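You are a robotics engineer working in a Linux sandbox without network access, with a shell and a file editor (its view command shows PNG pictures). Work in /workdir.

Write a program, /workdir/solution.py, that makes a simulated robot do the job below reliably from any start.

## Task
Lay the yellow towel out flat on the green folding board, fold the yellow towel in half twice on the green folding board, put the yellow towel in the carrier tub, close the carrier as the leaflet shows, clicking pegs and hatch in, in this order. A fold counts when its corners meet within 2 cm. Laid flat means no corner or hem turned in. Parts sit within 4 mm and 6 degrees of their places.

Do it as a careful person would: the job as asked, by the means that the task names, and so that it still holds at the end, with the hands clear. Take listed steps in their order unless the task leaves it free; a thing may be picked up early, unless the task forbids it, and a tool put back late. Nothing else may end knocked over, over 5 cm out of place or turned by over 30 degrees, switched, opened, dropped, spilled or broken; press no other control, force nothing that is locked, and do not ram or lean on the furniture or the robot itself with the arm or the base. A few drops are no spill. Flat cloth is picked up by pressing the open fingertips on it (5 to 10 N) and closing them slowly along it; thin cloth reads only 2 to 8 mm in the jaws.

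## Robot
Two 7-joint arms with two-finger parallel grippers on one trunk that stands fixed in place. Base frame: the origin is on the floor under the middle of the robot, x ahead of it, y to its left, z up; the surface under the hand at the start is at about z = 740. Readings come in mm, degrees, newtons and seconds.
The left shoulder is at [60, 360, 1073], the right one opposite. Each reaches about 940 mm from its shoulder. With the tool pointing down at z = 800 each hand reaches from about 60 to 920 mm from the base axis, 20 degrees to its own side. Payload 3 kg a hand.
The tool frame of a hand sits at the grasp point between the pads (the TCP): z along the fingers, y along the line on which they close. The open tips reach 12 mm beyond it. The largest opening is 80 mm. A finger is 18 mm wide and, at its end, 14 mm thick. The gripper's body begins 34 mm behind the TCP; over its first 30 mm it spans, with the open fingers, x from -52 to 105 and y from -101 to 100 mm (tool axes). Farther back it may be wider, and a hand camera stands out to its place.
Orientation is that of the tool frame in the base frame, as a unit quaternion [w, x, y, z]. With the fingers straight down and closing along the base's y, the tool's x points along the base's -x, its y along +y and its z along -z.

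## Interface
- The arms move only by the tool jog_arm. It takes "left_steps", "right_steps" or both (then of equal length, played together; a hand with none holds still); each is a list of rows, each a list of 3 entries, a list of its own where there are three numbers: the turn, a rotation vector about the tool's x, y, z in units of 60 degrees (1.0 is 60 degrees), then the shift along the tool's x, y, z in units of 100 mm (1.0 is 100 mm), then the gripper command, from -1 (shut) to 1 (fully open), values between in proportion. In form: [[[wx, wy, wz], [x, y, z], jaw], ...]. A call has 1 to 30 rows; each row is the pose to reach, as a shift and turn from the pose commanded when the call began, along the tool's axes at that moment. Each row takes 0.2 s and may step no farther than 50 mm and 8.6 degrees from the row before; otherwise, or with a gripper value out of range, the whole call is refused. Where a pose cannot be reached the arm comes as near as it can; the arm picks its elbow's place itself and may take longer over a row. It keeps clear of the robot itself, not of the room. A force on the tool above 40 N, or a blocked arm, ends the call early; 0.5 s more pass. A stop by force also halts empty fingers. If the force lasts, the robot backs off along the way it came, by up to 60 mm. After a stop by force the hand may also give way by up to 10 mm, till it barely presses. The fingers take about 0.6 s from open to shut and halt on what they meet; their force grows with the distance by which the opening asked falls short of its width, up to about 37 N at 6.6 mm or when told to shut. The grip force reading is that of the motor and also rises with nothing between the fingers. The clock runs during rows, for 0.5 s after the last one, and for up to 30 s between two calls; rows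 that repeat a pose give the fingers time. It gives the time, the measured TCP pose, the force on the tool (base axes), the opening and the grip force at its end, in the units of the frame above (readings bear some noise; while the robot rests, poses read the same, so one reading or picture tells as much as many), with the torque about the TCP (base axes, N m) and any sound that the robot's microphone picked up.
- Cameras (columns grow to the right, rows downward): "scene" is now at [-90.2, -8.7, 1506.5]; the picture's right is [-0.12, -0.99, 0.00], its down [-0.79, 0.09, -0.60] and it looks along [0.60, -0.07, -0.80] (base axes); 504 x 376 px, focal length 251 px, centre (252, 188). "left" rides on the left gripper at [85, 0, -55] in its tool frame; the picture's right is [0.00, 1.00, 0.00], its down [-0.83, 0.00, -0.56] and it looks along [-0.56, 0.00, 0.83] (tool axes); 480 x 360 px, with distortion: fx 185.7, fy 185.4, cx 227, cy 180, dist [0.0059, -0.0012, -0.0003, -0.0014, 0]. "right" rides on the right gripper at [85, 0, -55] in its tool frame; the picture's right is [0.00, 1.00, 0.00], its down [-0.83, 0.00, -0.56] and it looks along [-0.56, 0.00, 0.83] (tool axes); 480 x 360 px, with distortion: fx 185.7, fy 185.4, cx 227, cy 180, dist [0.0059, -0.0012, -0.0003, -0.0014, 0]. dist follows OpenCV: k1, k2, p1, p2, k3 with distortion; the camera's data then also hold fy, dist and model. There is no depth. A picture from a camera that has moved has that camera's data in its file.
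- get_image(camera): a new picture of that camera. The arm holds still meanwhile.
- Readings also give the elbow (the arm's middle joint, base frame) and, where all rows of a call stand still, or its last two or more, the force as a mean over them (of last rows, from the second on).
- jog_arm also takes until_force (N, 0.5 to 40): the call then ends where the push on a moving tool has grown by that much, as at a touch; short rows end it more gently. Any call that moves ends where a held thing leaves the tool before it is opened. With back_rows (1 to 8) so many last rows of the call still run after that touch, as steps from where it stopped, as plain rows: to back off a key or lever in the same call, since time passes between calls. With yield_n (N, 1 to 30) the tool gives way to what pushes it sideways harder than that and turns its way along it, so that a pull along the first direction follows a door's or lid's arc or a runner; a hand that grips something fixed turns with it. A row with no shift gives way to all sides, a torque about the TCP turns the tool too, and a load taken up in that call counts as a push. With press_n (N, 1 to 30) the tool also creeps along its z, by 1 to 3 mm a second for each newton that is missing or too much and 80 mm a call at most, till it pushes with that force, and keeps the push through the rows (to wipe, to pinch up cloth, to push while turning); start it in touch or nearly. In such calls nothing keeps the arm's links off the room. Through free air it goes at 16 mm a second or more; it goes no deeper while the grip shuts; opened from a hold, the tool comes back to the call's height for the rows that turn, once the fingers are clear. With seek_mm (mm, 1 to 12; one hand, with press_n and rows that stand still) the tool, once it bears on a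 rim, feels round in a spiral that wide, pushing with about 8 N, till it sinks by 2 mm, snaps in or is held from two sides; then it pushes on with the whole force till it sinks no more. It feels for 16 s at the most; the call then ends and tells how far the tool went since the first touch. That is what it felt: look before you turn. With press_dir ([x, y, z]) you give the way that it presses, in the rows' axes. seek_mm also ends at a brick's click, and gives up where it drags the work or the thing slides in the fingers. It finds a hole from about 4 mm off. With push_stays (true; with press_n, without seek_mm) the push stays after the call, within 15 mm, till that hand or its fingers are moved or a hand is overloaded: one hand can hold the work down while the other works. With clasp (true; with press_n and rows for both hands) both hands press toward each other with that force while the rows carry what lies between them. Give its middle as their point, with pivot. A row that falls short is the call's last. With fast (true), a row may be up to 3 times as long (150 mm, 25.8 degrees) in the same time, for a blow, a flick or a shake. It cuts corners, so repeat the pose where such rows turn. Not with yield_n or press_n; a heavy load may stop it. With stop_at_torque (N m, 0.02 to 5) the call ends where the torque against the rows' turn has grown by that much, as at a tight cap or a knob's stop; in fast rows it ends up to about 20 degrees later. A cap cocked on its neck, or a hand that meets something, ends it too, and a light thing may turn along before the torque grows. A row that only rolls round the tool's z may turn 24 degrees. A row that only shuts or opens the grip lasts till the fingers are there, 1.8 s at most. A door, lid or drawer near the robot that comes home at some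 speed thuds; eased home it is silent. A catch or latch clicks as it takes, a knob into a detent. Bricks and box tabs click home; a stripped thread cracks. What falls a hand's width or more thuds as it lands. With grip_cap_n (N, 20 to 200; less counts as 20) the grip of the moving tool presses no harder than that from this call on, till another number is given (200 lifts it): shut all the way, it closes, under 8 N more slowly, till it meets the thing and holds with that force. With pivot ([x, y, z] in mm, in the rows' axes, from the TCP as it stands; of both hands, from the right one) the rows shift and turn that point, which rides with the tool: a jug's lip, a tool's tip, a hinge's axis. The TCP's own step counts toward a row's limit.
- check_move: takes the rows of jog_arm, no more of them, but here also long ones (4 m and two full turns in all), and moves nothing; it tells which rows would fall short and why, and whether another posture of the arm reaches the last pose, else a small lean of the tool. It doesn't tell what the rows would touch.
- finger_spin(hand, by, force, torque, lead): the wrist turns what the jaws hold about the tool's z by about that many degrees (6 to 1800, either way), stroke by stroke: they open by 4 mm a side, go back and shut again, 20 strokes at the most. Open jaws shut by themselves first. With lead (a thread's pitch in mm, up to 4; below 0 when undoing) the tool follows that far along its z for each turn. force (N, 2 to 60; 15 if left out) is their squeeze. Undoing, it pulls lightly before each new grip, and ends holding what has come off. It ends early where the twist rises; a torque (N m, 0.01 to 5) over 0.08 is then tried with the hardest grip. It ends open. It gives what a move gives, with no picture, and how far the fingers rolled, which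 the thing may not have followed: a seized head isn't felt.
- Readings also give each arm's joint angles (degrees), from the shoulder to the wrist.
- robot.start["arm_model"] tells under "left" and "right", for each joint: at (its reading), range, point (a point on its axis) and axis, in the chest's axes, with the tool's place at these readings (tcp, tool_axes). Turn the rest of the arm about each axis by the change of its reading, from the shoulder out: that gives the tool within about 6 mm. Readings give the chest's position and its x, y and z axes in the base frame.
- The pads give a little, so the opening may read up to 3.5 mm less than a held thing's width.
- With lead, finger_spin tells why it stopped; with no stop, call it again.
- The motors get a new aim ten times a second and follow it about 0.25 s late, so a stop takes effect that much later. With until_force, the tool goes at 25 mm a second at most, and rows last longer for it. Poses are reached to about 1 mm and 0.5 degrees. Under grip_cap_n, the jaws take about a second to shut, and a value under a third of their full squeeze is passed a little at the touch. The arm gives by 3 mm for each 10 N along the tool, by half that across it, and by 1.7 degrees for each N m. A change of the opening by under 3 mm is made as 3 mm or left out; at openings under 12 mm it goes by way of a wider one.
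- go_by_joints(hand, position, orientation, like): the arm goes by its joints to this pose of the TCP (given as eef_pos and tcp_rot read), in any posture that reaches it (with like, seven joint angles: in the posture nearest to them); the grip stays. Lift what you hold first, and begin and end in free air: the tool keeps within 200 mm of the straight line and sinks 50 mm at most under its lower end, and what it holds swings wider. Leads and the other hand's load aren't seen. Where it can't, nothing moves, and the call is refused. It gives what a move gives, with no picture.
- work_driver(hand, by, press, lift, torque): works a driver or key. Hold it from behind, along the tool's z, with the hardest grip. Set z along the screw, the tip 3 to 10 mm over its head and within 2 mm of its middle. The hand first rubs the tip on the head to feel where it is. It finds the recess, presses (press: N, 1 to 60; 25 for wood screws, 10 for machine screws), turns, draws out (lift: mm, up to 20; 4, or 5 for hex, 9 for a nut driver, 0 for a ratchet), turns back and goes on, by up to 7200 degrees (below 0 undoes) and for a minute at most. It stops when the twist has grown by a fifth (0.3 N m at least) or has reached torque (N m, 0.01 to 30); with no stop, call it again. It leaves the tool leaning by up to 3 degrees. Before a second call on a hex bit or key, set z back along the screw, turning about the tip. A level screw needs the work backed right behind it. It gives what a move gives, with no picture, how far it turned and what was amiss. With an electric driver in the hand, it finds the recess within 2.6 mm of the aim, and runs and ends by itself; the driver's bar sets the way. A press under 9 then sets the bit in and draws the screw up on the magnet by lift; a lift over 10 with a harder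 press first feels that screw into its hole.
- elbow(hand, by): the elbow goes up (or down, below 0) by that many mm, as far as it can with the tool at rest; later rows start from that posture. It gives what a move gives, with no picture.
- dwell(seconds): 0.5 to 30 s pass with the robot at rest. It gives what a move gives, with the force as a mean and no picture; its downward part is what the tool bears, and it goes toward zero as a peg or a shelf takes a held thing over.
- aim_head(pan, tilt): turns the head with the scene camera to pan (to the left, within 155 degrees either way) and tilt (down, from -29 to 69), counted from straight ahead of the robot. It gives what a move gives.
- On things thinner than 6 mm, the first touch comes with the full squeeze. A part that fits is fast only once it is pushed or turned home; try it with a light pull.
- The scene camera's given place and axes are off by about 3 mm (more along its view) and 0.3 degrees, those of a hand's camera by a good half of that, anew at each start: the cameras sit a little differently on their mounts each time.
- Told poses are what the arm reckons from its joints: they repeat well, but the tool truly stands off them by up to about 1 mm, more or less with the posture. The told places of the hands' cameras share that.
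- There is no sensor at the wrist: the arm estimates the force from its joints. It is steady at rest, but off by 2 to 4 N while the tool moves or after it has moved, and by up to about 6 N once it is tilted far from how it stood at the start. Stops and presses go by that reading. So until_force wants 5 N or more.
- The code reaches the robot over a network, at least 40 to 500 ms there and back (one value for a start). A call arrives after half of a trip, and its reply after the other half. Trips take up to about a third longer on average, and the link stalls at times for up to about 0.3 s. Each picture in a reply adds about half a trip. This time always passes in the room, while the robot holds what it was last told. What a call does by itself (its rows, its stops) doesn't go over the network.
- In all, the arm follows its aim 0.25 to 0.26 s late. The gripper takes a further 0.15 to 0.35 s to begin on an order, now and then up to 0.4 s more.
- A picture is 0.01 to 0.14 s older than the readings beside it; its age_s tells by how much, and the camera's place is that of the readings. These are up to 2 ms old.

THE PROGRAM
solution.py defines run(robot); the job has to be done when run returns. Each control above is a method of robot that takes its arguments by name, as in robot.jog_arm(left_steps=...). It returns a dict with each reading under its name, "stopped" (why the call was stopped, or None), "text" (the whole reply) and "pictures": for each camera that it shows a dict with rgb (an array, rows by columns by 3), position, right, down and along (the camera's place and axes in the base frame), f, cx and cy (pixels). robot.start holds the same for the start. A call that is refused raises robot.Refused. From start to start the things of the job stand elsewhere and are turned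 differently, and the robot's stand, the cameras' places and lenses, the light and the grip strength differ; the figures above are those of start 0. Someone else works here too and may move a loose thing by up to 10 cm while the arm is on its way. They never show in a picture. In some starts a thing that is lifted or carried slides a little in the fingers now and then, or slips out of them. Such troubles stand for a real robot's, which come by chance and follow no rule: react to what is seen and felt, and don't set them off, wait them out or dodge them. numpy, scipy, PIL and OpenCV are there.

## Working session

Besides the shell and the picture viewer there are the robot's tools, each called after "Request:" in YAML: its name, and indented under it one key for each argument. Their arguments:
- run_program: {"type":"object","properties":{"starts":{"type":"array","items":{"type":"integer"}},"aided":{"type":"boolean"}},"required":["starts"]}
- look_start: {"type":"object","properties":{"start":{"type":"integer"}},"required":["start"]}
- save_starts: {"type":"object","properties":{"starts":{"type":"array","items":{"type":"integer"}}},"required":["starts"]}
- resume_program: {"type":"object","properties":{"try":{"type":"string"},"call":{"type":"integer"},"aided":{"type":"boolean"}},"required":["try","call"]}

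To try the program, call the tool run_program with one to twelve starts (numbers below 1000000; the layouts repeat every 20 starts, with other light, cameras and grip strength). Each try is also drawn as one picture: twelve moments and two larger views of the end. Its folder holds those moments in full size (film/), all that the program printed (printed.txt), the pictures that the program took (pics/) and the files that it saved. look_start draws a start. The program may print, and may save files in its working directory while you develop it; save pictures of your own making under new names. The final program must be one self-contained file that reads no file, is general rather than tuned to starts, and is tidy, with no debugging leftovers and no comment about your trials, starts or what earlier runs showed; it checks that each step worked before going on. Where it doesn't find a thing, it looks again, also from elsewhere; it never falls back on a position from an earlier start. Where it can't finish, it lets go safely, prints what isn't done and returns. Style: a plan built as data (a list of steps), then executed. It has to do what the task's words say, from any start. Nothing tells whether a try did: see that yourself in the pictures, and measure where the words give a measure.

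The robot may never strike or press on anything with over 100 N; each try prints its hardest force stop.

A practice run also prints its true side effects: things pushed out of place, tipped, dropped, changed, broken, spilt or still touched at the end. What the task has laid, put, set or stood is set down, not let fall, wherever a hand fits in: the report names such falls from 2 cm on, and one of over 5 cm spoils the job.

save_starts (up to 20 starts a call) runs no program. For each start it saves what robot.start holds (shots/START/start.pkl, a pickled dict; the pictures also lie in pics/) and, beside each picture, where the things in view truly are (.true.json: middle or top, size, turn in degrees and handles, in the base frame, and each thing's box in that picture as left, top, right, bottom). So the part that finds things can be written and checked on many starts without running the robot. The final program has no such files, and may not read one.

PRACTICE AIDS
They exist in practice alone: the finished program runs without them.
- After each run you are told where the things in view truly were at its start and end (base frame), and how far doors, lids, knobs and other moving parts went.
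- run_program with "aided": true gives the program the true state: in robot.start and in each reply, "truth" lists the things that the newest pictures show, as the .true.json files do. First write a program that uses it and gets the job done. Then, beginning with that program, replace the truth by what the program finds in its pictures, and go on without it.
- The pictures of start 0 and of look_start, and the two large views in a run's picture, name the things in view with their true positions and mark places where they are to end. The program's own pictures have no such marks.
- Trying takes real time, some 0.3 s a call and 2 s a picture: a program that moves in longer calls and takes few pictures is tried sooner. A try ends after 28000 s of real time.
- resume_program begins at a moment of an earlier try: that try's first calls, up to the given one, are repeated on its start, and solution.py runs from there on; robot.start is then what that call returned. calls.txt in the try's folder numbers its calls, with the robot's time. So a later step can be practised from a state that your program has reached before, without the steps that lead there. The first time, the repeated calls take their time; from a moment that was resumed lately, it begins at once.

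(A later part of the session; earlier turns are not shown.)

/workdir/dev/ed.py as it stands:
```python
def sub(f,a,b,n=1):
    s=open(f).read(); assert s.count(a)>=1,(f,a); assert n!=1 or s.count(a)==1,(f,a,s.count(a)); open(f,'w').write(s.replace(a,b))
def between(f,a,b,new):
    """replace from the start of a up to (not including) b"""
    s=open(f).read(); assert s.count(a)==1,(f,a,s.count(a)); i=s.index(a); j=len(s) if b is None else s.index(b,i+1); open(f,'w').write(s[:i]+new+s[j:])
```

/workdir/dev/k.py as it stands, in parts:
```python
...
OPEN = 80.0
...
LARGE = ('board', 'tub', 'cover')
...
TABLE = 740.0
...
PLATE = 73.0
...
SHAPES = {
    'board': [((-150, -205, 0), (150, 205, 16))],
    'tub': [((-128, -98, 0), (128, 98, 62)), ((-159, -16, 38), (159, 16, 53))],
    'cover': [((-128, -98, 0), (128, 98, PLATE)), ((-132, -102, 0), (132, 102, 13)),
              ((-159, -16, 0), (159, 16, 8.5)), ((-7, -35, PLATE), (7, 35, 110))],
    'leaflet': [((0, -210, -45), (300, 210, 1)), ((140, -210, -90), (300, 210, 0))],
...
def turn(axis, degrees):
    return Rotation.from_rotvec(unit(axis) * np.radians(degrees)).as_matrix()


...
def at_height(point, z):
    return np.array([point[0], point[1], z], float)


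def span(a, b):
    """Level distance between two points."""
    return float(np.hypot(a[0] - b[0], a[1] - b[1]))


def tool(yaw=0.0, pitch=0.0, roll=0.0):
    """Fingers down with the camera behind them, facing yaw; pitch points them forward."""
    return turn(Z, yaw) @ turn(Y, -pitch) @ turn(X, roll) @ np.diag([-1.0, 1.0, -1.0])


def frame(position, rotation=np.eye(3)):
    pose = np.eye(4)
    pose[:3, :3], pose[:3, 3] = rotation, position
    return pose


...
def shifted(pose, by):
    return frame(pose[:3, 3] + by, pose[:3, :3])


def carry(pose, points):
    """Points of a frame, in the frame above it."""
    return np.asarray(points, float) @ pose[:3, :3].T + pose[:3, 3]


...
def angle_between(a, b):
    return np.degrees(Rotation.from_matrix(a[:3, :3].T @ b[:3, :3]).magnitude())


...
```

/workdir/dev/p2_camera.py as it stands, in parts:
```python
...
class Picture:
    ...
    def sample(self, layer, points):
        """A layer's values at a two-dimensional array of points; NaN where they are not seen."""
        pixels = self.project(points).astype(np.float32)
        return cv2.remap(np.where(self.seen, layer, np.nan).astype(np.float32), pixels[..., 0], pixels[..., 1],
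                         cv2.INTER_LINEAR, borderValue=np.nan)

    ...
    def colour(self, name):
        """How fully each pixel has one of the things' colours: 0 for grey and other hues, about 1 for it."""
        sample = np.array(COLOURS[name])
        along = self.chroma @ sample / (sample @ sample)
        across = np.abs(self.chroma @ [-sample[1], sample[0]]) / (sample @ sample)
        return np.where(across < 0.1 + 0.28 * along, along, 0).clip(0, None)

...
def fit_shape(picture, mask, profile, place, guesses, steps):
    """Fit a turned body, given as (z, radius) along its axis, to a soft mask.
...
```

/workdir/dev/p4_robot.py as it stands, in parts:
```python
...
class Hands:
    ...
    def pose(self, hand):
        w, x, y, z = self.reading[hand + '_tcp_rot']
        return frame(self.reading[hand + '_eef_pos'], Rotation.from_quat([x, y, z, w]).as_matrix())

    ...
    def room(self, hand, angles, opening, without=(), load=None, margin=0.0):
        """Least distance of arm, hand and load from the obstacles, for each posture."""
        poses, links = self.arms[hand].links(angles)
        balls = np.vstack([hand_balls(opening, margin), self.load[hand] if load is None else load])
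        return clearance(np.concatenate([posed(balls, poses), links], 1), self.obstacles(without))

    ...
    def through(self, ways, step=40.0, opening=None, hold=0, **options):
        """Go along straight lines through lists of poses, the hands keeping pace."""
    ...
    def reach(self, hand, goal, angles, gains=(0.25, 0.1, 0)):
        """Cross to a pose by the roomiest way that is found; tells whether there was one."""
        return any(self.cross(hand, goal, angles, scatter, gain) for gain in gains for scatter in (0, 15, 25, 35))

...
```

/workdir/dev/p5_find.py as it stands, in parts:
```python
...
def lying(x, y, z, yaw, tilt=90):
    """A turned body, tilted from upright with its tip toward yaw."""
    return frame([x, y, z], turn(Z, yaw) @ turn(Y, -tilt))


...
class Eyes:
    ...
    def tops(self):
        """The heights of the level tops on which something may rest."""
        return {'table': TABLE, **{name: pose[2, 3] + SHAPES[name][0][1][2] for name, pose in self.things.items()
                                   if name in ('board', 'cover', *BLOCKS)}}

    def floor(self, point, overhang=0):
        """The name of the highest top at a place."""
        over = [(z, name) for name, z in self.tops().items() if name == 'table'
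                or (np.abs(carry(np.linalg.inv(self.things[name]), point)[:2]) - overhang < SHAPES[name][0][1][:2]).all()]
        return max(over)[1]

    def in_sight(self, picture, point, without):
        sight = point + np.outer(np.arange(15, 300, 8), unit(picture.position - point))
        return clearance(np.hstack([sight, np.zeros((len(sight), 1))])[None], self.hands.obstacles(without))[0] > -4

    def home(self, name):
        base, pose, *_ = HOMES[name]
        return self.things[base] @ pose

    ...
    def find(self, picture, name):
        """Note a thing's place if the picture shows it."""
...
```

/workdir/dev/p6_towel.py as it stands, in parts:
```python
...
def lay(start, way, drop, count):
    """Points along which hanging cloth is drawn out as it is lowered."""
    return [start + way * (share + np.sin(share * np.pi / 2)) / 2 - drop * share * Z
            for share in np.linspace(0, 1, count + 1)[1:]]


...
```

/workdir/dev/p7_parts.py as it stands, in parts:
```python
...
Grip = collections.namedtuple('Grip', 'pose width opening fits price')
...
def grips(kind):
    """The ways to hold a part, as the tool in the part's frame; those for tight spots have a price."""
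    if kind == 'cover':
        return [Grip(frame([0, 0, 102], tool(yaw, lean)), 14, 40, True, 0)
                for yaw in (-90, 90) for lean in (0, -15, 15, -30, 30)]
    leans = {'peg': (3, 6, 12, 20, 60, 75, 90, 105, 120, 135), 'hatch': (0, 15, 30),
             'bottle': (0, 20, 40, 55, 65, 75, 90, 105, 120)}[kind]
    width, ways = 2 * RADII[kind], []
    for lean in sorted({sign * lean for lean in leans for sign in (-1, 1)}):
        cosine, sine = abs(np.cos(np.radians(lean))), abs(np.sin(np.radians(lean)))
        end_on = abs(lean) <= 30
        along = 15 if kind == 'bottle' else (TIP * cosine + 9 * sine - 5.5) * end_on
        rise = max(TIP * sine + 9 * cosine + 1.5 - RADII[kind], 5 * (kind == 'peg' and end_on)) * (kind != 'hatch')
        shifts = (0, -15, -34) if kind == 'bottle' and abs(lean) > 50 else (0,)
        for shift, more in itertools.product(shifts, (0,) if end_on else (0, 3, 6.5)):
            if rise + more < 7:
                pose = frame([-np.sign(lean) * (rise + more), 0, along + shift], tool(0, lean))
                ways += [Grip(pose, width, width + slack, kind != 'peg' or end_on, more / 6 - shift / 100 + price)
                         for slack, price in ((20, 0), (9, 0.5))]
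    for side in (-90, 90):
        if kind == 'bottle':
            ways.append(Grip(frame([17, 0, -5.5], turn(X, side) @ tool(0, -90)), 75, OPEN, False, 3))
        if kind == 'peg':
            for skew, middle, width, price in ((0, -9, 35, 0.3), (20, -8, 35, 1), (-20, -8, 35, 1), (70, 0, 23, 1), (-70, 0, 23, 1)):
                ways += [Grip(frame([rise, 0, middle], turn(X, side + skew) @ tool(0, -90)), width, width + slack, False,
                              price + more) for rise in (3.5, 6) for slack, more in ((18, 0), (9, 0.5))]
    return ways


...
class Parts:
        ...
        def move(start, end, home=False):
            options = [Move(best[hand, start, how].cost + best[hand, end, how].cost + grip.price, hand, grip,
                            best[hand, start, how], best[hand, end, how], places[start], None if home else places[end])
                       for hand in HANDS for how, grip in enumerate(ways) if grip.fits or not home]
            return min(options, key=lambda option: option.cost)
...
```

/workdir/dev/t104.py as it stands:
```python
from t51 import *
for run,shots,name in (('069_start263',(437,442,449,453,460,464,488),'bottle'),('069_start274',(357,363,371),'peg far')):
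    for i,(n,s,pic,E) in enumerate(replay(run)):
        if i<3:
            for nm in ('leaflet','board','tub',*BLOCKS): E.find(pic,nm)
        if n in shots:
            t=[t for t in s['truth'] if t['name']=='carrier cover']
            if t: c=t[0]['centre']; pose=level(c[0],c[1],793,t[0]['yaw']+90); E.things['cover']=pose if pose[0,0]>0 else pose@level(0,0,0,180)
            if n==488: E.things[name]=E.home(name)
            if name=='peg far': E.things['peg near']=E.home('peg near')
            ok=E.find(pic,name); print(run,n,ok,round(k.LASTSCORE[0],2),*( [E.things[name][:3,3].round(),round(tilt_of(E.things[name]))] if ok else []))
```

```bash
cd /workdir/dev; python3 strip.py; awk 'length>120 {print FILENAME": "FNR": "length}' ../solution.py | wc -l; cat p6_towel.py | grep -v "^ *log(" 
```

```text
lines 2081 long 19 max 133
19


# ---------------------------------------------------------------- the towel

LONG, WIDE, LAYER = 356.0, 258.0, 3.7
STRIPE, STRIPE_PITCH = 16.0, 60.0
WHITE_HEM, YELLOW_HEM = -5.0, 7.0
OVERHANGS, UPPER_LEFT = (15.0, 7.0), 13.0
BITE, WIDE_BITE, ALL_LAYERS = 64.0, 76.0, 10.5
GRASP = 54.0

End = collections.namedtuple('End', 'corner ahead inside')


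def tip(points, direction):
    """The corner of a patch that juts out farthest in a direction."""
    depths = points @ direction
    return points[depths > depths.max() - 4].mean(0) + 2.5 * direction


class Outline:
    """The towel from above. Sides: near, right, far, left; corner i begins side i, counter-clockwise."""

    def __init__(self, picture, name, base, z):
        """name and base are the name and the frame of the dark thing on which the towel lies."""
        steps = np.arange(-320.0, 320.0)
        local = lattice(steps, steps, [z - base[2, 3]]).reshape(len(steps), len(steps), 3)
        grid = carry(base, local)
        ground = picture.colour('green' if name == 'board' else 'blue')
        ground, yellow, red, warmth = (picture.sample(layer, grid) for layer in
                                       (ground, picture.colour('yellow'), picture.rgb[..., 0], picture.chroma @ [1, -1]))
        ground = (ground > 0.6) & (np.abs(local[..., :2]) < np.add(SHAPES[name][0][1][:2], 20)).all(-1)
        ground, core = (cv2.morphologyEx(mask.astype(np.uint8), cv2.MORPH_OPEN, np.ones((4, 4)))
                        for mask in (ground, yellow > 0.62))
        if min(core.sum(), ground.sum()) < 4000:
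            raise Trouble(f'the towel is not to be seen on the {name}')
        ground = cv2.erode(cv2.fillConvexPoly(ground, cv2.convexHull(cv2.findNonZero(ground)), 1), np.ones((5, 5)))
        red = np.nan_to_num(red)
        red *= cv2.blur(core.astype(np.float32), (91, 91)) / (cv2.blur(red * core, (91, 91)) + 1e-3)
        beside = (cv2.dilate(core, np.ones((53, 1))) > 0) & (warmth > 0.09) & (np.abs(yellow - 0.36) > 0.09)
        cloth = (core > 0) | (red > 0.68) & (beside | (ground > 0))
        cloth = cv2.morphologyEx(cloth.astype(np.uint8), cv2.MORPH_OPEN, np.ones((3, 7)))
        _, labels = cv2.connectedComponents(cv2.morphologyEx(cloth, cv2.MORPH_CLOSE, np.ones((9, 7))))
        mask = (labels == np.bincount(labels[core > 0]).argmax()).astype(np.uint8)
        rim = tuple(max(cv2.findContours(mask, cv2.RETR_EXTERNAL, cv2.CHAIN_APPROX_NONE)[0], key=len)[:, 0, ::-1].T)
        self.eye = picture.position
        self.points, self.yellow, self.rim = grid[mask > 0], core[mask > 0] > 0, grid[rim]
        self.hidden = (cv2.dilate(np.isnan(yellow).astype(np.uint8), np.ones((7, 7)))[rim] > 0).mean()
        shade = cv2.morphologyEx(cv2.blur(red, (5, 5)), cv2.MORPH_BLACKHAT, np.ones((1, 31)))
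        shade = np.clip(shade - 0.08, 1e-6, None) * cv2.erode(mask, np.ones((15, 15)))
        self.ridge = np.tensordot(shade, grid, 2) / max(shade.sum(), 1e-9)
        yaw = heading(base[:, 0])
        yaw += wrap(cv2.minAreaRect(self.rim[:, :2].astype(np.float32))[2] - yaw, 90)
        self.normals = np.array([toward(yaw + 180 + 90 * side) for side in range(4)])
        self.ahead, self.left = self.normals[2:]
        self.diagonals = unit(self.normals + np.roll(self.normals, 1, 0))
        self.corners = np.array([tip(self.points, diagonal) for diagonal in self.diagonals])
        self.blunt = (self.points @ self.diagonals.T > (self.corners * self.diagonals).sum(1) - 20).sum(0) / 400
        self.centre = at_height((self.rim @ self.normals.T).max(0) @ self.normals / 2, z)

    def lengths(self):
        return np.linalg.norm(np.roll(self.corners, -1, 0) - self.corners, axis=1)

    def folds(self):
        """How often the towel is folded, by its size; 0 also where it is in disorder."""
        fits = [np.abs(self.lengths() - np.tile([LONG / folds, WIDE / 2], 2)).max() < 45 for folds in (1, 2)]
        return fits.index(True) + 1 if any(fits) else 0

    def along(self, side, share):
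        return self.corners[side] * (1 - share) + self.corners[(side + 1) % 4] * share

    def raised(self, points, z):
        """Where points truly are if they lie at that height."""
        return self.eye + (points - self.eye) * (z - self.eye[2]) / (self.centre[2] - self.eye[2])

    def flap(self):
        """For a corner that is turned in: where it lies and where it belongs. None if there is none."""
        corner = self.blunt.argmax()
        neighbour, way = self.corners[3 - corner], self.normals[0 if corner < 2 else 2]
        offsets = self.rim - neighbour
        side = offsets[(np.abs(offsets @ way - 55) < 35) & (np.abs(offsets @ self.left) < 25)]
        slope = np.polyfit(side @ way, side @ self.left, 1)[0] if len(side) > 30 else 0
        proper = neighbour + WIDE * unit(way + slope * self.left)
        distances = np.linalg.norm(self.raised(self.rim, BOARD_TOP + 11) - proper, axis=1)
        if self.blunt[corner] < 1.7 or distances.min() < 22:
            return None
        inward = unit(self.rim[distances < distances.min() + 6].mean(0) - proper)
        return proper + (2 * distances.min() - 14) * inward, proper

    def misplacement(self, side):
        """How the two corners of a side would have to move to make a true rectangle with the opposite side."""
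        ends, across = self.corners[[side, side - 3]], self.corners[[side - 1, side - 2]]
        return across + (WIDE, LONG)[side % 2] * np.cross(unit(across[1] - across[0]), Z) - ends

    def end(self, end, hem, z):
        """The top layer at the left (0) or right (1) near corner, by its stripes; hem is where its first one begins.

        Gives its corner, and how far that lies ahead of and inside the layer under it.
        """
        out = self.normals[3 - 2 * end]
        depths, inside = self.points @ self.ahead, (self.corners[end] - self.points) @ out

        def matches(edge, chosen, depth):
            behind = depths[chosen] - edge
            return ((behind - hem) % STRIPE_PITCH < STRIPE) != self.yellow[chosen], (behind > 1) & (behind < depth)

        strip, near = (inside > 20) & (inside < 38), inside < 38
        edge = max(depths[strip].min() + np.arange(-6, 40, 0.5),
                   key=lambda edge: np.logical_and(*matches(edge, strip, 90)).sum())
        agree, band = matches(edge, near, 33)
        columns = np.histogram(inside[near][agree & band], np.arange(-12, 39, 2))[0]
        top = 38 - 2 * np.interp(columns / 64, (0.7 if hem == YELLOW_HEM else 0.5, 0.85), (0, 1)).sum()
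        outer = 38 - band.sum() / 32
        corner = self.corners[end] + (edge - self.corners[end] @ self.ahead) * self.ahead - top * out
        corner, shown = self.raised(corner, z), edge - np.percentile(depths[near & self.yellow], 0.5) + 4
        widths = np.histogram(depths[near] - edge, np.arange(0, 62, 2))[0] / 2
        notches = np.convolve(widths, [0.5, 0.5, 0, -0.5, -0.5], 'valid')
        if end and shown <= 0 and notches.max() > 4 and notches.argmax() > 1:
            return End(corner, -2.0 * notches.argmax() - 4, notches.max() + 3)
        hidden = 0.0 if depths[strip].max() - edge < WIDE / 2 + 10 else -26.0
        return End(corner, shown if shown > 0 else hidden, (self.corners[end] - corner) @ out - outer)

    def crease_ends(self):
        """After two folds, the far left corners: the upper half is yellow there, the lower one white."""
        depths, outs = self.points @ self.ahead, self.points @ self.left
        far = np.percentile(depths[(outs > outs.max() - 70) & self.yellow], 99.5)
        upper = min(outs[self.yellow & (np.abs(far - back - depths) < 1.5)].max() for back in range(6, 30, 3))
        sliver = outs > upper + 4
        lower = outs[depths > far - 25].max()
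        corners = ((far + 3, upper, 34), (np.percentile(depths[sliver], 99.5) if lower > upper + 8 else far - 3, lower, 13))
        return [self.raised(at_height(depth * self.ahead + out * self.left, self.centre[2]), BOARD_TOP + height)
                for depth, out, height in corners]


def arc(start, end, height, count):
    return [start + (end - start) * (1 - np.cos(angle)) / 2 + height * np.sin(angle) * Z
            for angle in np.linspace(0, np.pi, count + 1)[1:]]


def lay(start, way, drop, count):
    """Points along which hanging cloth is drawn out as it is lowered."""
    return [start + way * (share + np.sin(share * np.pi / 2)) / 2 - drop * share * Z
            for share in np.linspace(0, 1, count + 1)[1:]]


class Towel:
    """Smoothing, folding and stowing the towel."""

    def __init__(self, hands, eyes):
        self.hands, self.eyes, self.things = hands, eyes, hands.things
        self.place = self.shape = self.ends = self.aim = None
        self.bite = BITE

    def look(self, layers, base='board'):
        """The outline from straight above, with nothing of it behind the fingers."""
        z = (BOARD_TOP if base == 'board' else TABLE + 4) + LAYER * layers
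        for attempt in range(3):
            place, self.place = self.things[base][:3, 3] if self.place is None else self.place, None
            height = {1: 290, 2: 220, 4: 200}[layers] + 40 * attempt
            views = []
            for lean in (16, 23, 30):
                rotation = tool(0, lean - CAMERA_LEAN)
                eye = at_height(place, z + height) - 1.3 * height * np.tan(np.radians(lean - 14)) * X
                views.append(frame(eye - rotation @ CAMERA_AT, rotation))
            hand, number, angles = self.hands.choose(HANDS, [[view] for view in views], OPEN, np.arange(3) / 3)
            self.hands.travel(hand, views[number], angles, OPEN)
            picture = self.eyes.take(hand)
            self.eyes.find(picture, base)
            shape = self.shape = Outline(picture, base, self.things[base], z)
            self.place = shape.centre
            self.eyes.robot.towel()
            if shape.hidden < 0.02:
                return shape
        raise Trouble('the towel cannot be seen whole')

    def postures(self, hands, points, closing, opening, **options):
        """Choose the hand and how it faces for work along some points, with the jaws closing that way (or any)."""
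        yaws = range(-135, 181, 45) if closing is None else heading(closing) + np.array([-90, 90])
        choices = lattice(yaws, (0, -12, 12, -24, 24))
        turns = [tool(yaw, lean) for yaw, lean in choices]
        courses = [[frame(point, rotation) for point in [points[0] + 45 * Z, *points]] for rotation in turns]
        hand, number, angles = self.hands.choose(hands, courses, opening, np.abs(choices[:, 1]) / 8)
        self.hands.travel(hand, courses[number][0], angles, opening, **options)
        return hand, turns[number]

    def press(self, poses, force):
        """Put the open fingertips on the cloth."""
        if self.hands.through({hand: [shifted(pose, 4 * Z)] for hand, pose in poses.items()}, step=14):
            raise Trouble('something is in the way above the towel')
        self.hands.follow({hand: [(self.hands.pose(hand), self.hands.grip[hand])] * 6 for hand in poses}, press_n=force)

    def gather(self, paths, force):
        """Shut the jaws along the cloth; a stop on the way only means that the cloth gave."""
        for _ in range(5):
            if not self.hands.follow(paths, press_n=force):
                return
            widest = max(self.hands.opening(hand) for hand in paths)
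            for hand, path in paths.items():
                path = [row for row in path if row[1] < widest - 1] or path[-3:]
                paths[hand] = [(shifted(pose, (self.hands.pose(hand) - path[0][0])[2, 3] * Z), opening)
                               for pose, opening in path]

    def pinch(self, poses, force):
        self.press(poses, force)
        openings = [*np.arange(self.hands.grip[next(iter(poses))] - 3.5, 0, -3.5), 0, 0, 0, 0]
        self.gather({hand: [(self.hands.pose(hand), opening) for opening in openings] for hand in poses}, force)

    def check_hold(self, hands, least):
        if any(self.hands.opening(hand) < least for hand in hands):
            raise Trouble('the towel is not in the jaws')

    def sweep(self, ways):
        """Carry cloth through points, one row for each."""
        stopped = self.hands.follow({hand: [(frame(point, rotation), 0) for point in points]
                                     for hand, (points, rotation) in ways.items()})
        if stopped:
            raise Trouble(f'with the towel, the hand was {stopped}')

    def let_go(self, hands, openings, away=0.0):
        self.hands.jaws(hands, *openings)
        self.hands.through({hand: [shifted(self.hands.pose(hand), away + rise * Z) for rise in (30, 70)]
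                            for hand in hands}, step=15)

    def drag(self, ways, opening, layers):
        """Slide the top layer under the fingertips; each way is a start, a shift and how the jaws lie."""
        poses, shifts = {}, {}
        for hands, (start, shift, closing) in ways.items():
            start = at_height(start, BOARD_TOP + layers * LAYER + TIP)
            hand, rotation = self.postures(hands, [start, start + shift], closing, opening, alone=len(ways) == 1)
            poses[hand], shifts[hand] = frame(start, rotation), shift
        self.press(poses, 6)
        self.hands.through({hand: [shifted(self.hands.pose(hand), shifts[hand])] for hand in poses}, step=5, press_n=6)
        self.hands.through({hand: [shifted(self.hands.pose(hand), 45 * Z)] for hand in poses}, step=15)

    def onto_board(self, points):
        """The least shift that brings these points onto the board."""
        board, room = self.things['board'], np.array(SHAPES['board'][0][1][:2])
        local = carry(np.linalg.inv(board), points)[:, :2]
        return board[:3, :2] @ (np.clip(-room - local.min(0), 0, None) - np.clip(local.max(0) - room, 0, None))

    def tug(self, point, way, out, layers, lift):
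        """Pinch the top one of so many layers and carry it a short way."""
        opening, force = {1: (44, 7), 2: (34, 6)}[layers]
        start = at_height(point, BOARD_TOP + layers * LAYER + TIP)
        hand, rotation = self.postures(HANDS, [start, start + way + 10 * Z], out, opening)
        self.pinch({hand: frame(start, rotation)}, force)
        start = self.hands.pose(hand)[:3, 3]
        if self.hands.opening(hand) > 1.2:
            rises = ((0, 0.45 * lift), (0.5, lift), (1, 10))
            self.hands.through({hand: [frame(start + share * way + rise * Z, rotation) for share, rise in rises]}, step=15)
        self.let_go([hand], [40] * 4, 10 * out)

    def turn_out(self, point, proper):
        """Lay a corner that is turned in back in its place."""
        out = unit(proper - point)
        self.tug(point + 12.5 * out, proper - point - 33 * out, out, 2, 55)

    def draw_in(self, shape):
        """Bring the corner that hangs off the board back, by pulling at its neighbour; gives that neighbour."""
        shifts = [self.onto_board([corner]) for corner in shape.corners]
< truncated lines 263-273 >
...(Z, out), 0)
        self.hands.through({hand: [frame(start, rotation)]}, step=10, until_force=6)
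        self.hands.through({hand: [frame(end, rotation)]}, step=6)
        self.hands.jaws([hand], *[0] * 8, press_n=6)
        self.hands.through({hand: [shifted(self.hands.pose(hand), 45 * Z)]}, step=15, opening=12)

    def smooth(self, shape, short):
        """Draw out the rucks across a side that falls short of its length, but not off the board."""
        side = short.argmax()
        corners = {(side - 1) % 4: side, (side + 1) % 4: (side + 1) % 4}
        if short[side - 2] > 18:
            end = max(corners, key=lambda end: (shape.ridge - shape.centre) @ shape.normals[end])
            out, along = shape.normals[end], shape.normals[end - 1]
            shift = min(shape.misplacement(end), key=np.linalg.norm)
            shift += along * (along @ self.onto_board(shape.corners[[end, end - 3]] + shift))
            return self.drag({HANDS: (shape.along(end, 0.5) - 14 * out, shift + 5 * out, np.cross(Z, out))}, OPEN, 1)

        def merit(end):
            corner, out = shape.corners[corners[end]], shape.normals[end]
            lag = np.percentile(shape.rim @ out, 96) - corner @ out
            return lag + 3 * min(self.onto_board([corner + short[side] * out]) @ out + 12, 0)
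        end = max(corners, key=merit)
        start = shape.corners[corners[end]] - 36 * shape.diagonals[corners[end]]
        return self.drag({HANDS: (start, short[side] * shape.normals[end], None)}, 8, 1)

    def lay_flat(self):
        pinched = set()
        for attempt in range(13):
            shape, slack = self.look(1), 2 * max(attempt - 5, 0)
            if shape.folds():
                return
            if len(shape.points) < 0.55 * LONG * WIDE:
                raise Trouble('the towel lies in a heap')
            flap, short = shape.flap(), np.array([LONG, WIDE, LONG, WIDE]) - shape.lengths()
            if flap:
                self.turn_out(*flap)
                pinched.add(shape.blunt.argmax())
            elif short.max() < 25 and np.linalg.norm(self.onto_board(shape.corners)) > 24 + 2 * slack:
                pinched.add(self.draw_in(shape))
            elif pinched:
                self.iron(shape, pinched.pop())
            elif short.max() > 9 + slack:
                self.smooth(shape, short)
            else:
                return
        raise Trouble('the towel does not come to lie flat')

    def end_poses(self, edge, inward, rotation, layers, wide, most):
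        """The closing of a grasp over an edge: the inner finger pins the stack, the outer one shoves from the board."""
        thick, side = layers * LAYER + 0.2, np.sign(rotation[:, 1] @ inward)
        inner = at_height(edge + (wide - 9) * inward, BOARD_TOP + thick)
        rows = []
        for opening in [*np.arange(wide, 0, -3.5), 0, 0, 0]:
            gap = max(opening, 16 + 2 * layers)
            rolled = turn(np.cross(inward, Z), min(most, np.degrees(np.arcsin(thick / (gap + 14))))) @ rotation
            rows.append((frame(inner - rolled @ [0, side * gap / 2, TIP], rolled), opening))
        return rows

    def take_edge(self, hands, edge, inward, layers, wide, most, sequels):
        """Grasp all layers at an edge; sequels gives, for a way of facing, the courses that the hand may take next."""
        choices = []
        for lean, side in lattice((0, -8, 8), (-90, 90)):
            rotation = tool(heading(inward) + side, lean)
            rows = self.end_poses(edge, inward, rotation, layers, wide, most)
            grasp = [shifted(rows[at][0], lift * Z) for at, lift in ((0, 50), (0, 4), (-1, 4))]
            choices += [([*grasp, *sequel], abs(lean) / 5, rows, rotation) for sequel in sequels(rotation)]
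        courses, prices, _, _ = zip(*choices)
        hand, number, angles = self.hands.choose(hands, courses, 40, np.array(prices))
        course, _, rows, rotation = choices[number]
        self.hands.travel(hand, course[0], angles, wide)
        self.press({hand: rows[0][0]}, 7)
        sunk = (self.hands.pose(hand) - rows[0][0])[2, 3] * Z
        self.gather({hand: [(shifted(pose, sunk), opening) for pose, opening in rows[1:]]}, 7)
        self.check_hold([hand], 1.5 * layers)
        return hand, rotation, course[3:]

    def fold_once(self):
        """Lift the towel by its long middle line with both hands, and lay the two hanging halves down together."""
        shape = self.shape
        if shape.folds():
            return
        board, ahead, left = self.things['board'], shape.ahead, shape.left
        points = {LEFT: shape.along(3, 0.5) - 28 * left, RIGHT: shape.along(1, 0.5) + 28 * left}
        points = {hand: at_height(point, BOARD_TOP + LAYER + TIP) for hand, point in points.items()}
        move = at_height(carry(board, [np.clip(550 - board[0, 3], 40, 100), 24, 0]) - shape.centre, 0)
        turns = {hand: self.postures([hand], [point, point + move + 6 * Z], ahead, 44, alone=False)[1]
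                 for hand, point in points.items()}
        self.pinch({hand: frame(point, turns[hand]) for hand, point in points.items()}, 7)
        self.check_hold(HANDS, 3)
        ways = {}
        for hand, point in points.items():
            start = self.hands.pose(hand)[:3, 3]
            top = at_height(point + move - 138 * ahead + 1.5 * SIDE[hand] * left, BOARD_TOP + TIP + 142)
            touched = top + 35 * ahead - 29 * Z
            ways[hand] = ([*np.linspace(start, start + 142 * Z, 8)[1:], *np.linspace(start + 142 * Z, top, 7)[1:],
                           *np.linspace(top, touched, 5)[1:], *lay(touched, 110 * ahead, 103, 14)], turns[hand])
        self.sweep(ways)
        self.let_go(HANDS, (12, 24, 36, 36, 36))
        self.place = shape.centre + move - WIDE / 4 * ahead

    def even_up(self):
        """Slide the corners of the upper layer onto those of the lower one.

        The upper layer will be the inner one of the next fold and come out too long; half of that is shared out now.
        """
        for attempt in range(7):
            shape = self.look(2)
            if not shape.folds():
                raise Trouble('the towel has not been folded')
            if shape.folds() == 2:
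                return
            ends = self.ends = [shape.end(end, WHITE_HEM, BOARD_TOP + z) for end, z in enumerate((18, 9.5))]
            aheads = [-end.ahead if abs(end.ahead) > 9 + attempt else 0 if attempt or end.ahead > 0 else overhang
                      for end, overhang in zip(ends, OVERHANGS)]
            across = 0 if abs(ends[1].ahead) > 14 else UPPER_LEFT - ends[1].inside
            if abs(across) < 3 + attempt and not any(aheads):
                return
            self.drag({(hand,): (end.corner + 30 * shape.ahead - 26 * SIDE[hand] * shape.left,
                                 1.08 * (across * shape.left + ahead * shape.ahead), shape.ahead)
                       for hand, end, ahead in zip(HANDS, ends, aheads)}, 16, 2)
        raise Trouble('the corners of the first fold do not meet')

    def right_edge(self):
        """Where the once-folded towel is taken for the second fold."""
        corner = self.ends[1].corner - self.ends[1].inside * self.shape.left
        return corner + GRASP * unit(at_height(self.shape.corners[2] - corner, 0))

    def in_the_way(self):
        """The things that the hand would meet when it takes the right end."""
        if self.shape.folds() == 2:
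            return []
        rows = self.end_poses(self.right_edge(), self.shape.left, tool(heading(self.shape.ahead)), 2, 60, 13)
        balls = posed(hand_balls(40), [pose for pose, _ in rows])
        return [name for name, pose in self.things.items() if name != 'board'
                and clearance(balls, [box(pose, *corners) for corners in SHAPES[kind_of(name)]]).min() < 8]

    def fold_twice(self):
        """Take both layers at the right end, and lay that end on the left one."""
        if self.shape.folds() == 2:
            return
        hands, (left, right), edge = self.hands, self.ends, self.right_edge()
        inward = unit(at_height(left.corner - right.corner, 0))
        ahead = np.cross(inward, Z)
        self.aim = left.corner - left.ahead / 2 * ahead - 2 * inward
        goal = at_height(self.aim + (GRASP - 2) * ahead - 55 * inward, BOARD_TOP + 36)
        hand, rotation, _ = self.take_edge([RIGHT], edge, inward, 2, 60, 13, lambda rotation: [[frame(goal, rotation)]])
        start = hands.pose(hand)[:3, 3] + 18 * Z + 14 * inward
        hands.move(hand, frame(start, rotation), step=5)
        self.check_hold([hand], 5)
        self.sweep({hand: (arc(start, goal, 108, 24), rotation)})
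        self.let_go([hand], (20, 35, 45, 45, 45))
        self.place = self.aim + WIDE / 4 * ahead - LONG / 4 * inward

    def match_corners(self):
        """See that both corners of the upper half lie on those under them, and slide them there if they do not."""
        for attempt in range(6):
            shape = self.look(4)
            if shape.folds() != 2:
                raise Trouble('the towel has not been folded twice')
            upper, lower = shape.crease_ends()
            top = shape.end(0, YELLOW_HEM, BOARD_TOP + 22)
            short, miss = at_height(lower - upper, 0), at_height(self.aim - top.corner, 0)
            moved_whole = np.linalg.norm(miss) > 35 and np.linalg.norm(short) < 15
            spare = np.clip(-miss @ shape.left, 0, 6)
            miss += spare * shape.left
            if np.linalg.norm(short) > 18 + 1.5 * attempt and spare < 3 and attempt < 3:
                shift = short - np.clip(short @ shape.ahead, -3, 6) * shape.ahead - 9 * shape.left
                self.drag({HANDS: (upper - 23 * shape.ahead - 34 * shape.left, shift, shape.left)}, 8, 5)
            elif np.linalg.norm(miss) > 7 + attempt and not moved_whole:
                start = top.corner + 40 * shape.ahead - 36 * shape.left
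                self.drag({HANDS: (start, miss + 2 * unit(miss), shape.ahead)}, 16, 4)
            else:
                return
        raise Trouble('the corners of the second fold do not meet')

    def stow(self):
        """Take all layers near their open corner, and draw the hanging towel out on the floor of the tub."""
        hands, tub = self.hands, self.eyes.look('tub')
        shape = self.look(4)
        inward, edge = shape.ahead, shape.along(0, 0.28)
        edge = edge + ((shape.rim - edge)[np.abs((shape.rim - edge) @ shape.left) < 12] @ inward).min() * inward
        edge = shape.raised(edge, BOARD_TOP + 12)
        held = at_height(edge + (self.bite - 18) * inward, TABLE + 37)
        hang = ((shape.corners - held) @ inward).max() + 8
        lifted = held + 0.5 * hang * inward + (hang + 90) * Z

        def sequels(rotation):
            for spin in (-90, 90):
                quarter = turn(Z, heading(tub[:, 0]) + spin - heading(inward))
                middle = tub[:3, 3] + quarter @ shape.left * (shape.left @ (held - shape.centre) - 10)
                end = at_height(middle - 21 * quarter @ inward, held[2])
                top = at_height(middle + 69 * quarter @ inward, TABLE + TIP + 22 + hang)
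                yield [frame(lifted, rotation), frame(top + 60 * Z, quarter @ rotation), frame(end + 50 * Z, quarter @ rotation)]

        hand, rotation, course = self.take_edge(HANDS, edge, inward, 4, self.bite, 20, sequels)
        if hands.opening(hand) < ALL_LAYERS and self.bite < WIDE_BITE:
            self.bite = WIDE_BITE
            raise Trouble('a layer is missing from the jaws')
        lifted, top, end = (shifted(pose, -lift * Z) for pose, lift in zip(course, (0, 60, 50)))
        start = hands.pose(hand)[:3, 3]
        hands.move(hand, *(frame(start + (lifted[:3, 3] - start) * [along, along, up], rotation)
                           for along, up in ((0.05, 0.13), (0.43, 0.4), (0.8, 0.65), (1, 1))), step=12, within=15)
        self.check_hold([hand], 5)
        hands.move(hand, shifted(top, 60 * Z), step=20, hold=3, within=15)
        change = self.eyes.shift_of('tub')
        top, end = change @ top, change @ end
        hands.move(hand, shifted(top, 60 * Z), top, step=12, within=15)
        first, last = top[:3, 3], end[:3, 3]
        touched = first + 0.25 * at_height(last - first, 0) - 0.2 * hang * Z
        points = [*np.linspace(first, touched, 6)[1:], *lay(touched, at_height(last - touched, 0), (touched - last)[2], 14)]
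        self.sweep({hand: (points, end[:3, :3])})
        self.snap(hand, 'laid')
        self.spread(hand, unit(at_height(last - first, 0)))
        self.snap(hand, 'free')
        self.place = self.things['tub'][:3, 3]

    def spread(self, hand, out):
        """Open the jaws with the inner finger holding the stack down, so that the gathered edges fall outward."""
        hands = self.hands
        hands.jaws([hand], *[0] * 6, press_n=5)
        pose, shut = hands.pose(hand), hands.opening(hand)
        openings = [*np.linspace(shut + 4, 55, 10), 55, 55, 55]
        hands.follow({hand: [(shifted(pose, out * (opening - shut) / 2), opening) for opening in openings]}, press_n=5)
        self.let_go([hand], [55])

    def snap(self, hand, tag):
        self.eyes.robot.get_image(camera=hand); log('SNAP', tag); self.eyes.robot.towel()

    def tuck_in(self):
        """See that nothing of the towel lies on the rim of the tub, and push in what does."""
        *half, rim = SHAPES['tub'][0][1]
        inside = np.array([half[0] - 8, half[1] - 8, rim])
        for _ in range(4):
            shape = self.look(4, 'tub')
            tub = self.things['tub']
            local = carry(np.linalg.inv(tub), shape.raised(shape.points[shape.yellow], TABLE + rim))
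            over = (local - np.clip(local, -inside, inside)) * [1, 1, 0]
            depths = np.linalg.norm(over, axis=1)
            if (depths > 0).sum() < 60:
                return
            if (depths > 0).mean() > 0.5:
                break
            out, middle = tub[:3, :3] @ unit(over.mean(0)), carry(tub, local[depths > 0].mean(0)) + (TIP + 5) * Z
            start, end = middle + (depths.max() + 16) * out, middle - (depths.max() / 2 + 36) * out
            hand, rotation = self.postures(HANDS, [start, end], np.cross(Z, out), 16)
            self.hands.through({hand: [frame(start, rotation), frame(end, rotation)]}, step=8, until_force=8)
            self.hands.through({hand: [shifted(self.hands.pose(hand), 45 * Z)]}, step=15)
        raise Trouble('the towel does not lie in the tub')

    def release(self):
        """Lower what cloth a hand still holds, and open it."""
        hands = self.hands
        shut = [hand for hand in hands.free() if hands.grip[hand] < 10]
        holding = [hand for hand in shut if hands.opening(hand) > 1.2]
        if holding:
            hands.through({hand: [shifted(hands.pose(hand), min(BOARD_TOP + 36 - hands.pose(hand)[2, 3], 0) * Z)]
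                           for hand in holding}, step=6, until_force=8)
        if shut:
            self.let_go(shut, (15, 30, 40, 40))
```

```bash
cd /workdir/dev; for f in p[0-8]_*.py; do awk -v f=$f 'length>120 && $0 !~ /^ *log\(/ && $0 !~ /: log\(/ {print f":"FNR":"$0}' $f; done
```

```text
p2_camera.py:189:    seen, observed = (cv2.warpAffine(layer.astype(np.float32), np.hstack([np.eye(2), -low[:, None]]), (high - low).tolist())
p4_robot.py:163:        need = np.minimum(*(room[:, [end]] + gain * np.linalg.norm(places - places[:, [end]], axis=2) for end in (0, -1)))
p4_robot.py:167:        """A clear and short swing to above a goal: the way up, a posture in between, the way down and its first posture.
p4_robot.py:177:                vias = first + self.chance.uniform(0.2, 1, (400, 1)) * (last - first) + self.chance.normal(0, scatter, (400, 7))
p5_find.py:160:        pose, overlap = fit_shape(picture, mask, profile, lambda at: lying(*at[:2], z, at[2], tilt), guesses, (4, 4, 15))
p5_find.py:214:                or (np.abs(carry(np.linalg.inv(self.things[name]), point)[:2]) - overhang < SHAPES[name][0][1][:2]).all()]
p5_find.py:306:            near = other == 'leaflet' or span(before[:3, 3], self.things[name][:3, 3]) < 140 and before[2, 3] < TABLE + 55
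p6_towel.py:31:                                       (ground, picture.colour('yellow'), picture.rgb[..., 0], picture.chroma @ [1, -1]))
p6_towel.py:130:        corners = ((far + 3, upper, 34), (np.percentile(depths[sliver], 99.5) if lower > upper + 8 else far - 3, lower, 13))
p6_towel.py:251:            self.hands.through({hand: [frame(start + share * way + rise * Z, rotation) for share, rise in rises]}, step=15)
p6_towel.py:471:                yield [frame(lifted, rotation), frame(top + 60 * Z, quarter @ rotation), frame(end + 50 * Z, quarter @ rotation)]
p6_towel.py:490:        points = [*np.linspace(first, touched, 6)[1:], *lay(touched, at_height(last - touched, 0), (touched - last)[2], 14)]
p7_parts.py:10:# Each part's place: the thing it goes into, its pose there, how deep it sinks in, and from what height on it has entered.
p7_parts.py:45:            for skew, middle, width, price in ((0, -9, 35, 0.3), (20, -8, 35, 1), (-20, -8, 35, 1), (70, 0, 23, 1), (-70, 0, 23, 1)):
p7_parts.py:46:                ways += [Grip(frame([rise, 0, middle], turn(X, side + skew) @ tool(0, -90)), width, width + slack, False,
p7_parts.py:55:        return [Grip(frame([0, 0, -11.2], tool(0, lean)), 56, opening, False, 0) for lean in leans for opening in (OPEN, 68)]
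p7_parts.py:90:            places += [cover @ lying(x, side * 79, PLATE + 10, -90 * side) for x in (-37.5, 37.5, 100) for side in (-1, 1)]
p7_parts.py:302:        hands.through({move.hand: [shifted(reach.pose, rise * Z) for rise in (depth + 14, -4 - slack)]}, step=2, until_force=7)
p7_parts.py:346:            fine = span(pose[:3, 3], home[:3, 3]) < 15 and abs((pose - home)[2, 3]) < 4 and angle_between(pose, home) < 6
```

```bash
cd /workdir/dev; sed -n 185,192p p2_camera.py; echo ...; sed -n 160,182p p4_robot.py; cat strip.py
```

```text
    slack = 4 + 0.15 * np.ptp(pixels, axis=0).max()
    low, high = (pixels.min(0) - slack).astype(int), (pixels.max(0) + slack).astype(int)
    if (high - low).max() > 400:
        return place(guesses[0]), 0.0
    seen, observed = (cv2.warpAffine(layer.astype(np.float32), np.hstack([np.eye(2), -low[:, None]]), (high - low).tolist())
                      for layer in (picture.seen, mask * picture.seen))
    seen = seen > 0
    if not observed.any():
...
        angles = np.concatenate([np.linspace(first, vias, count, axis=1), np.linspace(vias, last, count, axis=1)], 1)
        room = self.room(hand, angles.reshape(-1, 7), self.grip[hand]).reshape(-1, 2 * count)
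        places = self.arms[hand].forward(angles.reshape(-1, 7))[0][:, :3, 3].reshape(-1, 2 * count, 3)
        need = np.minimum(*(room[:, [end]] + gain * np.linalg.norm(places - places[:, [end]], axis=2) for end in (0, -1)))
        return vias[(room >= np.clip(need - 4, 4, 30)).all(1)]

    def route(self, hand, goal, angles, scatter, gain):
        """A clear and short swing to above a goal: the way up, a posture in between, the way down and its first posture.

        The posture on the way is picked from some that scatter by so many degrees about the direct swing.
        """
        arm = self.arms[hand]
        pairs = sorted(itertools.product(self.rises(hand, self.pose(hand), self.angles(hand))[::2],
                                         self.rises(hand, goal, angles)), key=lambda pair: pair[0][0] + pair[1][0])
        for (_, up, first), (_, down, last) in pairs[:5] if scatter else pairs:
            vias = (first + last)[None] / 2
            if scatter:
                vias = first + self.chance.uniform(0.2, 1, (400, 1)) * (last - first) + self.chance.normal(0, scatter, (400, 7))
                places = arm.forward(vias)[0][:, :3, 3]
                detours = sum(np.linalg.norm(places - way[-1][:3, 3], axis=1) for way in (up, down))
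                usable = (places[:, 0] > 300) & (np.abs(places[:, 2] - 1100) < 190) & (arm.strain(vias)[0] < 2.5)
                vias = vias[[number for number in detours.argsort() if usable[number]]]
            for count in (12, 80):
import re, glob, sys, ast
src = ''.join(open(f).read() for f in sorted(glob.glob('/workdir/dev/p[0-9]_*.py')))
src = re.sub(r"    def snap\(self, hand, tag\):\n.*\n\n", "", src)
out = []
for line in src.split('\n'):
    s = line.strip()
    if s.startswith(('log(', 'LASTSCORE', 'self.eyes.robot.towel()', 'self.snap(')) or re.match(r'if [^:]*: log\(', s):
        continue
    out.append(line)
src = '\n'.join(out)
src = re.sub(r'\n{4,}', '\n\n\n', src).rstrip('\n') + '\n'
tree = ast.parse(src)
assert not re.search(r'(?<![.\w])log\(', src.replace('log(red', '').replace('log(blue', '')), 'log left'
for bad in ('LASTSCORE', 'traceback', 'truth', 'pickle', 'open('):
    assert bad not in src, bad
names = {n.id for n in ast.walk(tree) if isinstance(n, ast.Name) and isinstance(n.ctx, ast.Load)} | {n.attr for n in ast.walk(tree) if isinstance(n, ast.Attribute)}
strings = {n.value for n in ast.walk(tree) if isinstance(n, ast.Constant) and isinstance(n.value, str)}
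for n in ast.walk(tree):
    if isinstance(n, (ast.FunctionDef, ast.ClassDef)) and n.name not in names | strings and n.name not in ('__init__', 'run'):
        print('unused def', n.name)
    if isinstance(n, ast.FunctionDef):
        loads = {m.id for m in ast.walk(n) if isinstance(m, ast.Name) and isinstance(m.ctx, ast.Load)}
        for m in ast.walk(n):
            if isinstance(m, ast.Name) and isinstance(m.ctx, ast.Store) and m.id not in loads and m.id != '_':
                print('unused local', n.name, m.id)
        for a in n.args.args:
            if a.arg not in loads and a.arg != 'self':
                print('unused arg', n.name, a.arg)
for n in tree.body:
    if isinstance(n, ast.Assign):
        for m in ast.walk(n):
            if isinstance(m, ast.Name) and isinstance(m.ctx, ast.Store) and m.id not in names:
                print('unused global', m.id)
loaded = {n.attr for n in ast.walk(tree) if isinstance(n, ast.Attribute) and isinstance(n.ctx, ast.Load)}
for n in ast.walk(tree):
    if isinstance(n, ast.Attribute) and isinstance(n.ctx, ast.Store) and n.attr not in loaded | strings:
        print('unused attr', n.attr)
print('lines', src.count('\n'), 'long', sum(len(l) > 120 for l in src.split('\n')), 'max', max(map(len, src.split('\n'))))
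open(sys.argv[1] if len(sys.argv) > 1 else '/workdir/solution.py', 'w').write(src)
```

```bash
cd /workdir/dev; cat > /tmp/e.py <<'E'
from ed import *
sub('p2_camera.py','''    seen, observed = (cv2.warpAffine(layer.astype(np.float32), np.hstack([np.eye(2), -low[:, None]]), (high - low).tolist())
''','''    crop = np.hstack([np.eye(2), -low[:, None]])
    seen, observed = (cv2.warpAffine(layer.astype(np.float32), crop, (high - low).tolist())
''')
sub('p4_robot.py','''        need = np.minimum(*(room[:, [end]] + gain * np.linalg.norm(places - places[:, [end]], axis=2) for end in (0, -1)))
''','''        need = np.minimum(*(room[:, [end]] + gain * np.linalg.norm(places - places[:, [end]], axis=2)
                            for end in (0, -1)))
''')
sub('p4_robot.py','''"""A clear and short swing to above a goal: the way up, a posture in between, the way down and its first posture.''','''"""A short, clear swing to above a goal: the way up, a posture in between, the way down and its first posture.''')
sub('p4_robot.py','''                vias = first + self.chance.uniform(0.2, 1, (400, 1)) * (last - first) + self.chance.normal(0, scatter, (400, 7))
''','''                vias = first + self.chance.uniform(0.2, 1, (400, 1)) * (last - first)
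                vias += self.chance.normal(0, scatter, vias.shape)
''')
sub('p5_find.py','''        pose, overlap = fit_shape(picture, mask, profile, lambda at: lying(*at[:2], z, at[2], tilt), guesses, (4, 4, 15))
''','''        pose, overlap = fit_shape(picture, mask, profile, lambda at: lying(*at[:2], z, at[2], tilt), guesses,
                                  (4, 4, 15))
''')
between('p5_find.py','''        over = [(z, name) for name, z in self.tops().items() if name == 'table'
''','''    def in_sight(''','''        def beyond(name):
            return (np.abs(carry(np.linalg.inv(self.things[name]), point)[:2]) - SHAPES[name][0][1][:2]).max()
        return max((z, name) for name, z in self.tops().items() if name == 'table' or beyond(name) < overhang)[1]

''')
sub('p5_find.py','''            near = other == 'leaflet' or span(before[:3, 3], self.things[name][:3, 3]) < 140 and before[2, 3] < TABLE + 55
            if near and other not in (name, *LARGE) and self.find(picture, other):
''','''            near = span(before[:3, 3], self.things[name][:3, 3]) < 140 and before[2, 3] < TABLE + 55
            if (near or other == 'leaflet') and other not in (name, *LARGE) and self.find(picture, other):
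''')
sub('p6_towel.py','''        ground, yellow, red, warmth = (picture.sample(layer, grid) for layer in
                                       (ground, picture.colour('yellow'), picture.rgb[..., 0], picture.chroma @ [1, -1]))
''','''        layers = ground, picture.colour('yellow'), picture.rgb[..., 0], picture.chroma @ [1, -1]
        ground, yellow, red, warmth = (picture.sample(layer, grid) for layer in layers)
''')
sub('p6_towel.py','''        corners = ((far + 3, upper, 34), (np.percentile(depths[sliver], 99.5) if lower > upper + 8 else far - 3, lower, 13))
''','''        lower_far = np.percentile(depths[sliver], 99.5) if lower > upper + 8 else far - 3
        corners = ((far + 3, upper, 34), (lower_far, lower, 13))
''')
sub('p6_towel.py','''            rises = ((0, 0.45 * lift), (0.5, lift), (1, 10))
            self.hands.through({hand: [frame(start + share * way + rise * Z, rotation) for share, rise in rises]}, step=15)
''','''            shifts = 0.45 * lift * Z, way / 2 + lift * Z, way + 10 * Z
            self.hands.through({hand: [frame(start + shift, rotation) for shift in shifts]}, step=15)
''')
sub('p6_towel.py','''                yield [frame(lifted, rotation), frame(top + 60 * Z, quarter @ rotation), frame(end + 50 * Z, quarter @ rotation)]
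''','''                turned = quarter @ rotation
                yield [frame(lifted, rotation), frame(top + 60 * Z, turned), frame(end + 50 * Z, turned)]
''')
sub('p6_towel.py','''        points = [*np.linspace(first, touched, 6)[1:], *lay(touched, at_height(last - touched, 0), (touched - last)[2], 14)]
''','''        points = [*np.linspace(first, touched, 6)[1:],
                  *lay(touched, at_height(last - touched, 0), (touched - last)[2], 14)]
''')
sub('p7_parts.py','''# Each part's place: the thing it goes into, its pose there, how deep it sinks in, and from what height on it has entered.''','''# Each part's place: what it goes into, its pose there, how deep it sinks in, and from what height on it has entered.''')
between('p7_parts.py','''            for skew, middle, width, price in ((0, -9''','''    return ways
''','''            for skew, middle, width, price in ((0, -9, 35, 0.3), (20, -8, 35, 1), (-20, -8, 35, 1),
                                               (70, 0, 23, 1), (-70, 0, 23, 1)):
                rotation = turn(X, side + skew) @ tool(0, -90)
                ways += [Grip(frame([rise, 0, middle], rotation), width, width + slack, False, price + more)
                         for rise in (3.5, 6) for slack, more in ((18, 0), (9, 0.5))]
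''')
sub('p7_parts.py','''        return [Grip(frame([0, 0, -11.2], tool(0, lean)), 56, opening, False, 0) for lean in leans for opening in (OPEN, 68)]
''','''        return [Grip(frame([0, 0, -11.2], tool(0, lean)), 56, opening, False, 0)
                for lean in leans for opening in (OPEN, 68)]
''')
sub('p7_parts.py','''            places += [cover @ lying(x, side * 79, PLATE + 10, -90 * side) for x in (-37.5, 37.5, 100) for side in (-1, 1)]
''','''            places += [cover @ lying(x, side * 79, PLATE + 10, -90 * side)
                       for x in (-37.5, 37.5, 100) for side in (-1, 1)]
''')
sub('p7_parts.py','''        hands.through({move.hand: [shifted(reach.pose, rise * Z) for rise in (depth + 14, -4 - slack)]}, step=2, until_force=7)
''','''        way_in = [shifted(reach.pose, rise * Z) for rise in (depth + 14, -4 - slack)]
        hands.through({move.hand: way_in}, step=2, until_force=7)
''')
sub('p7_parts.py','''            fine = span(pose[:3, 3], home[:3, 3]) < 15 and abs((pose - home)[2, 3]) < 4 and angle_between(pose, home) < 6
''','''            shift = (pose - home)[:3, 3]
            fine = np.linalg.norm(shift[:2]) < 15 and abs(shift[2]) < 4 and angle_between(pose, home) < 6
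''')
E
PYTHONPATH=. python3 /tmp/e.py; sh build.sh; python3 t104.py | head -3; python3 strip.py
```

```text
069_start263 437 True 0.58 [754. -95. 757.] 90
069_start263 442 True 0.8 [699. -91. 800.] 0
069_start263 449 True 0.91 [699. -92. 800.] 0
lines 2094 long 0 max 120
```

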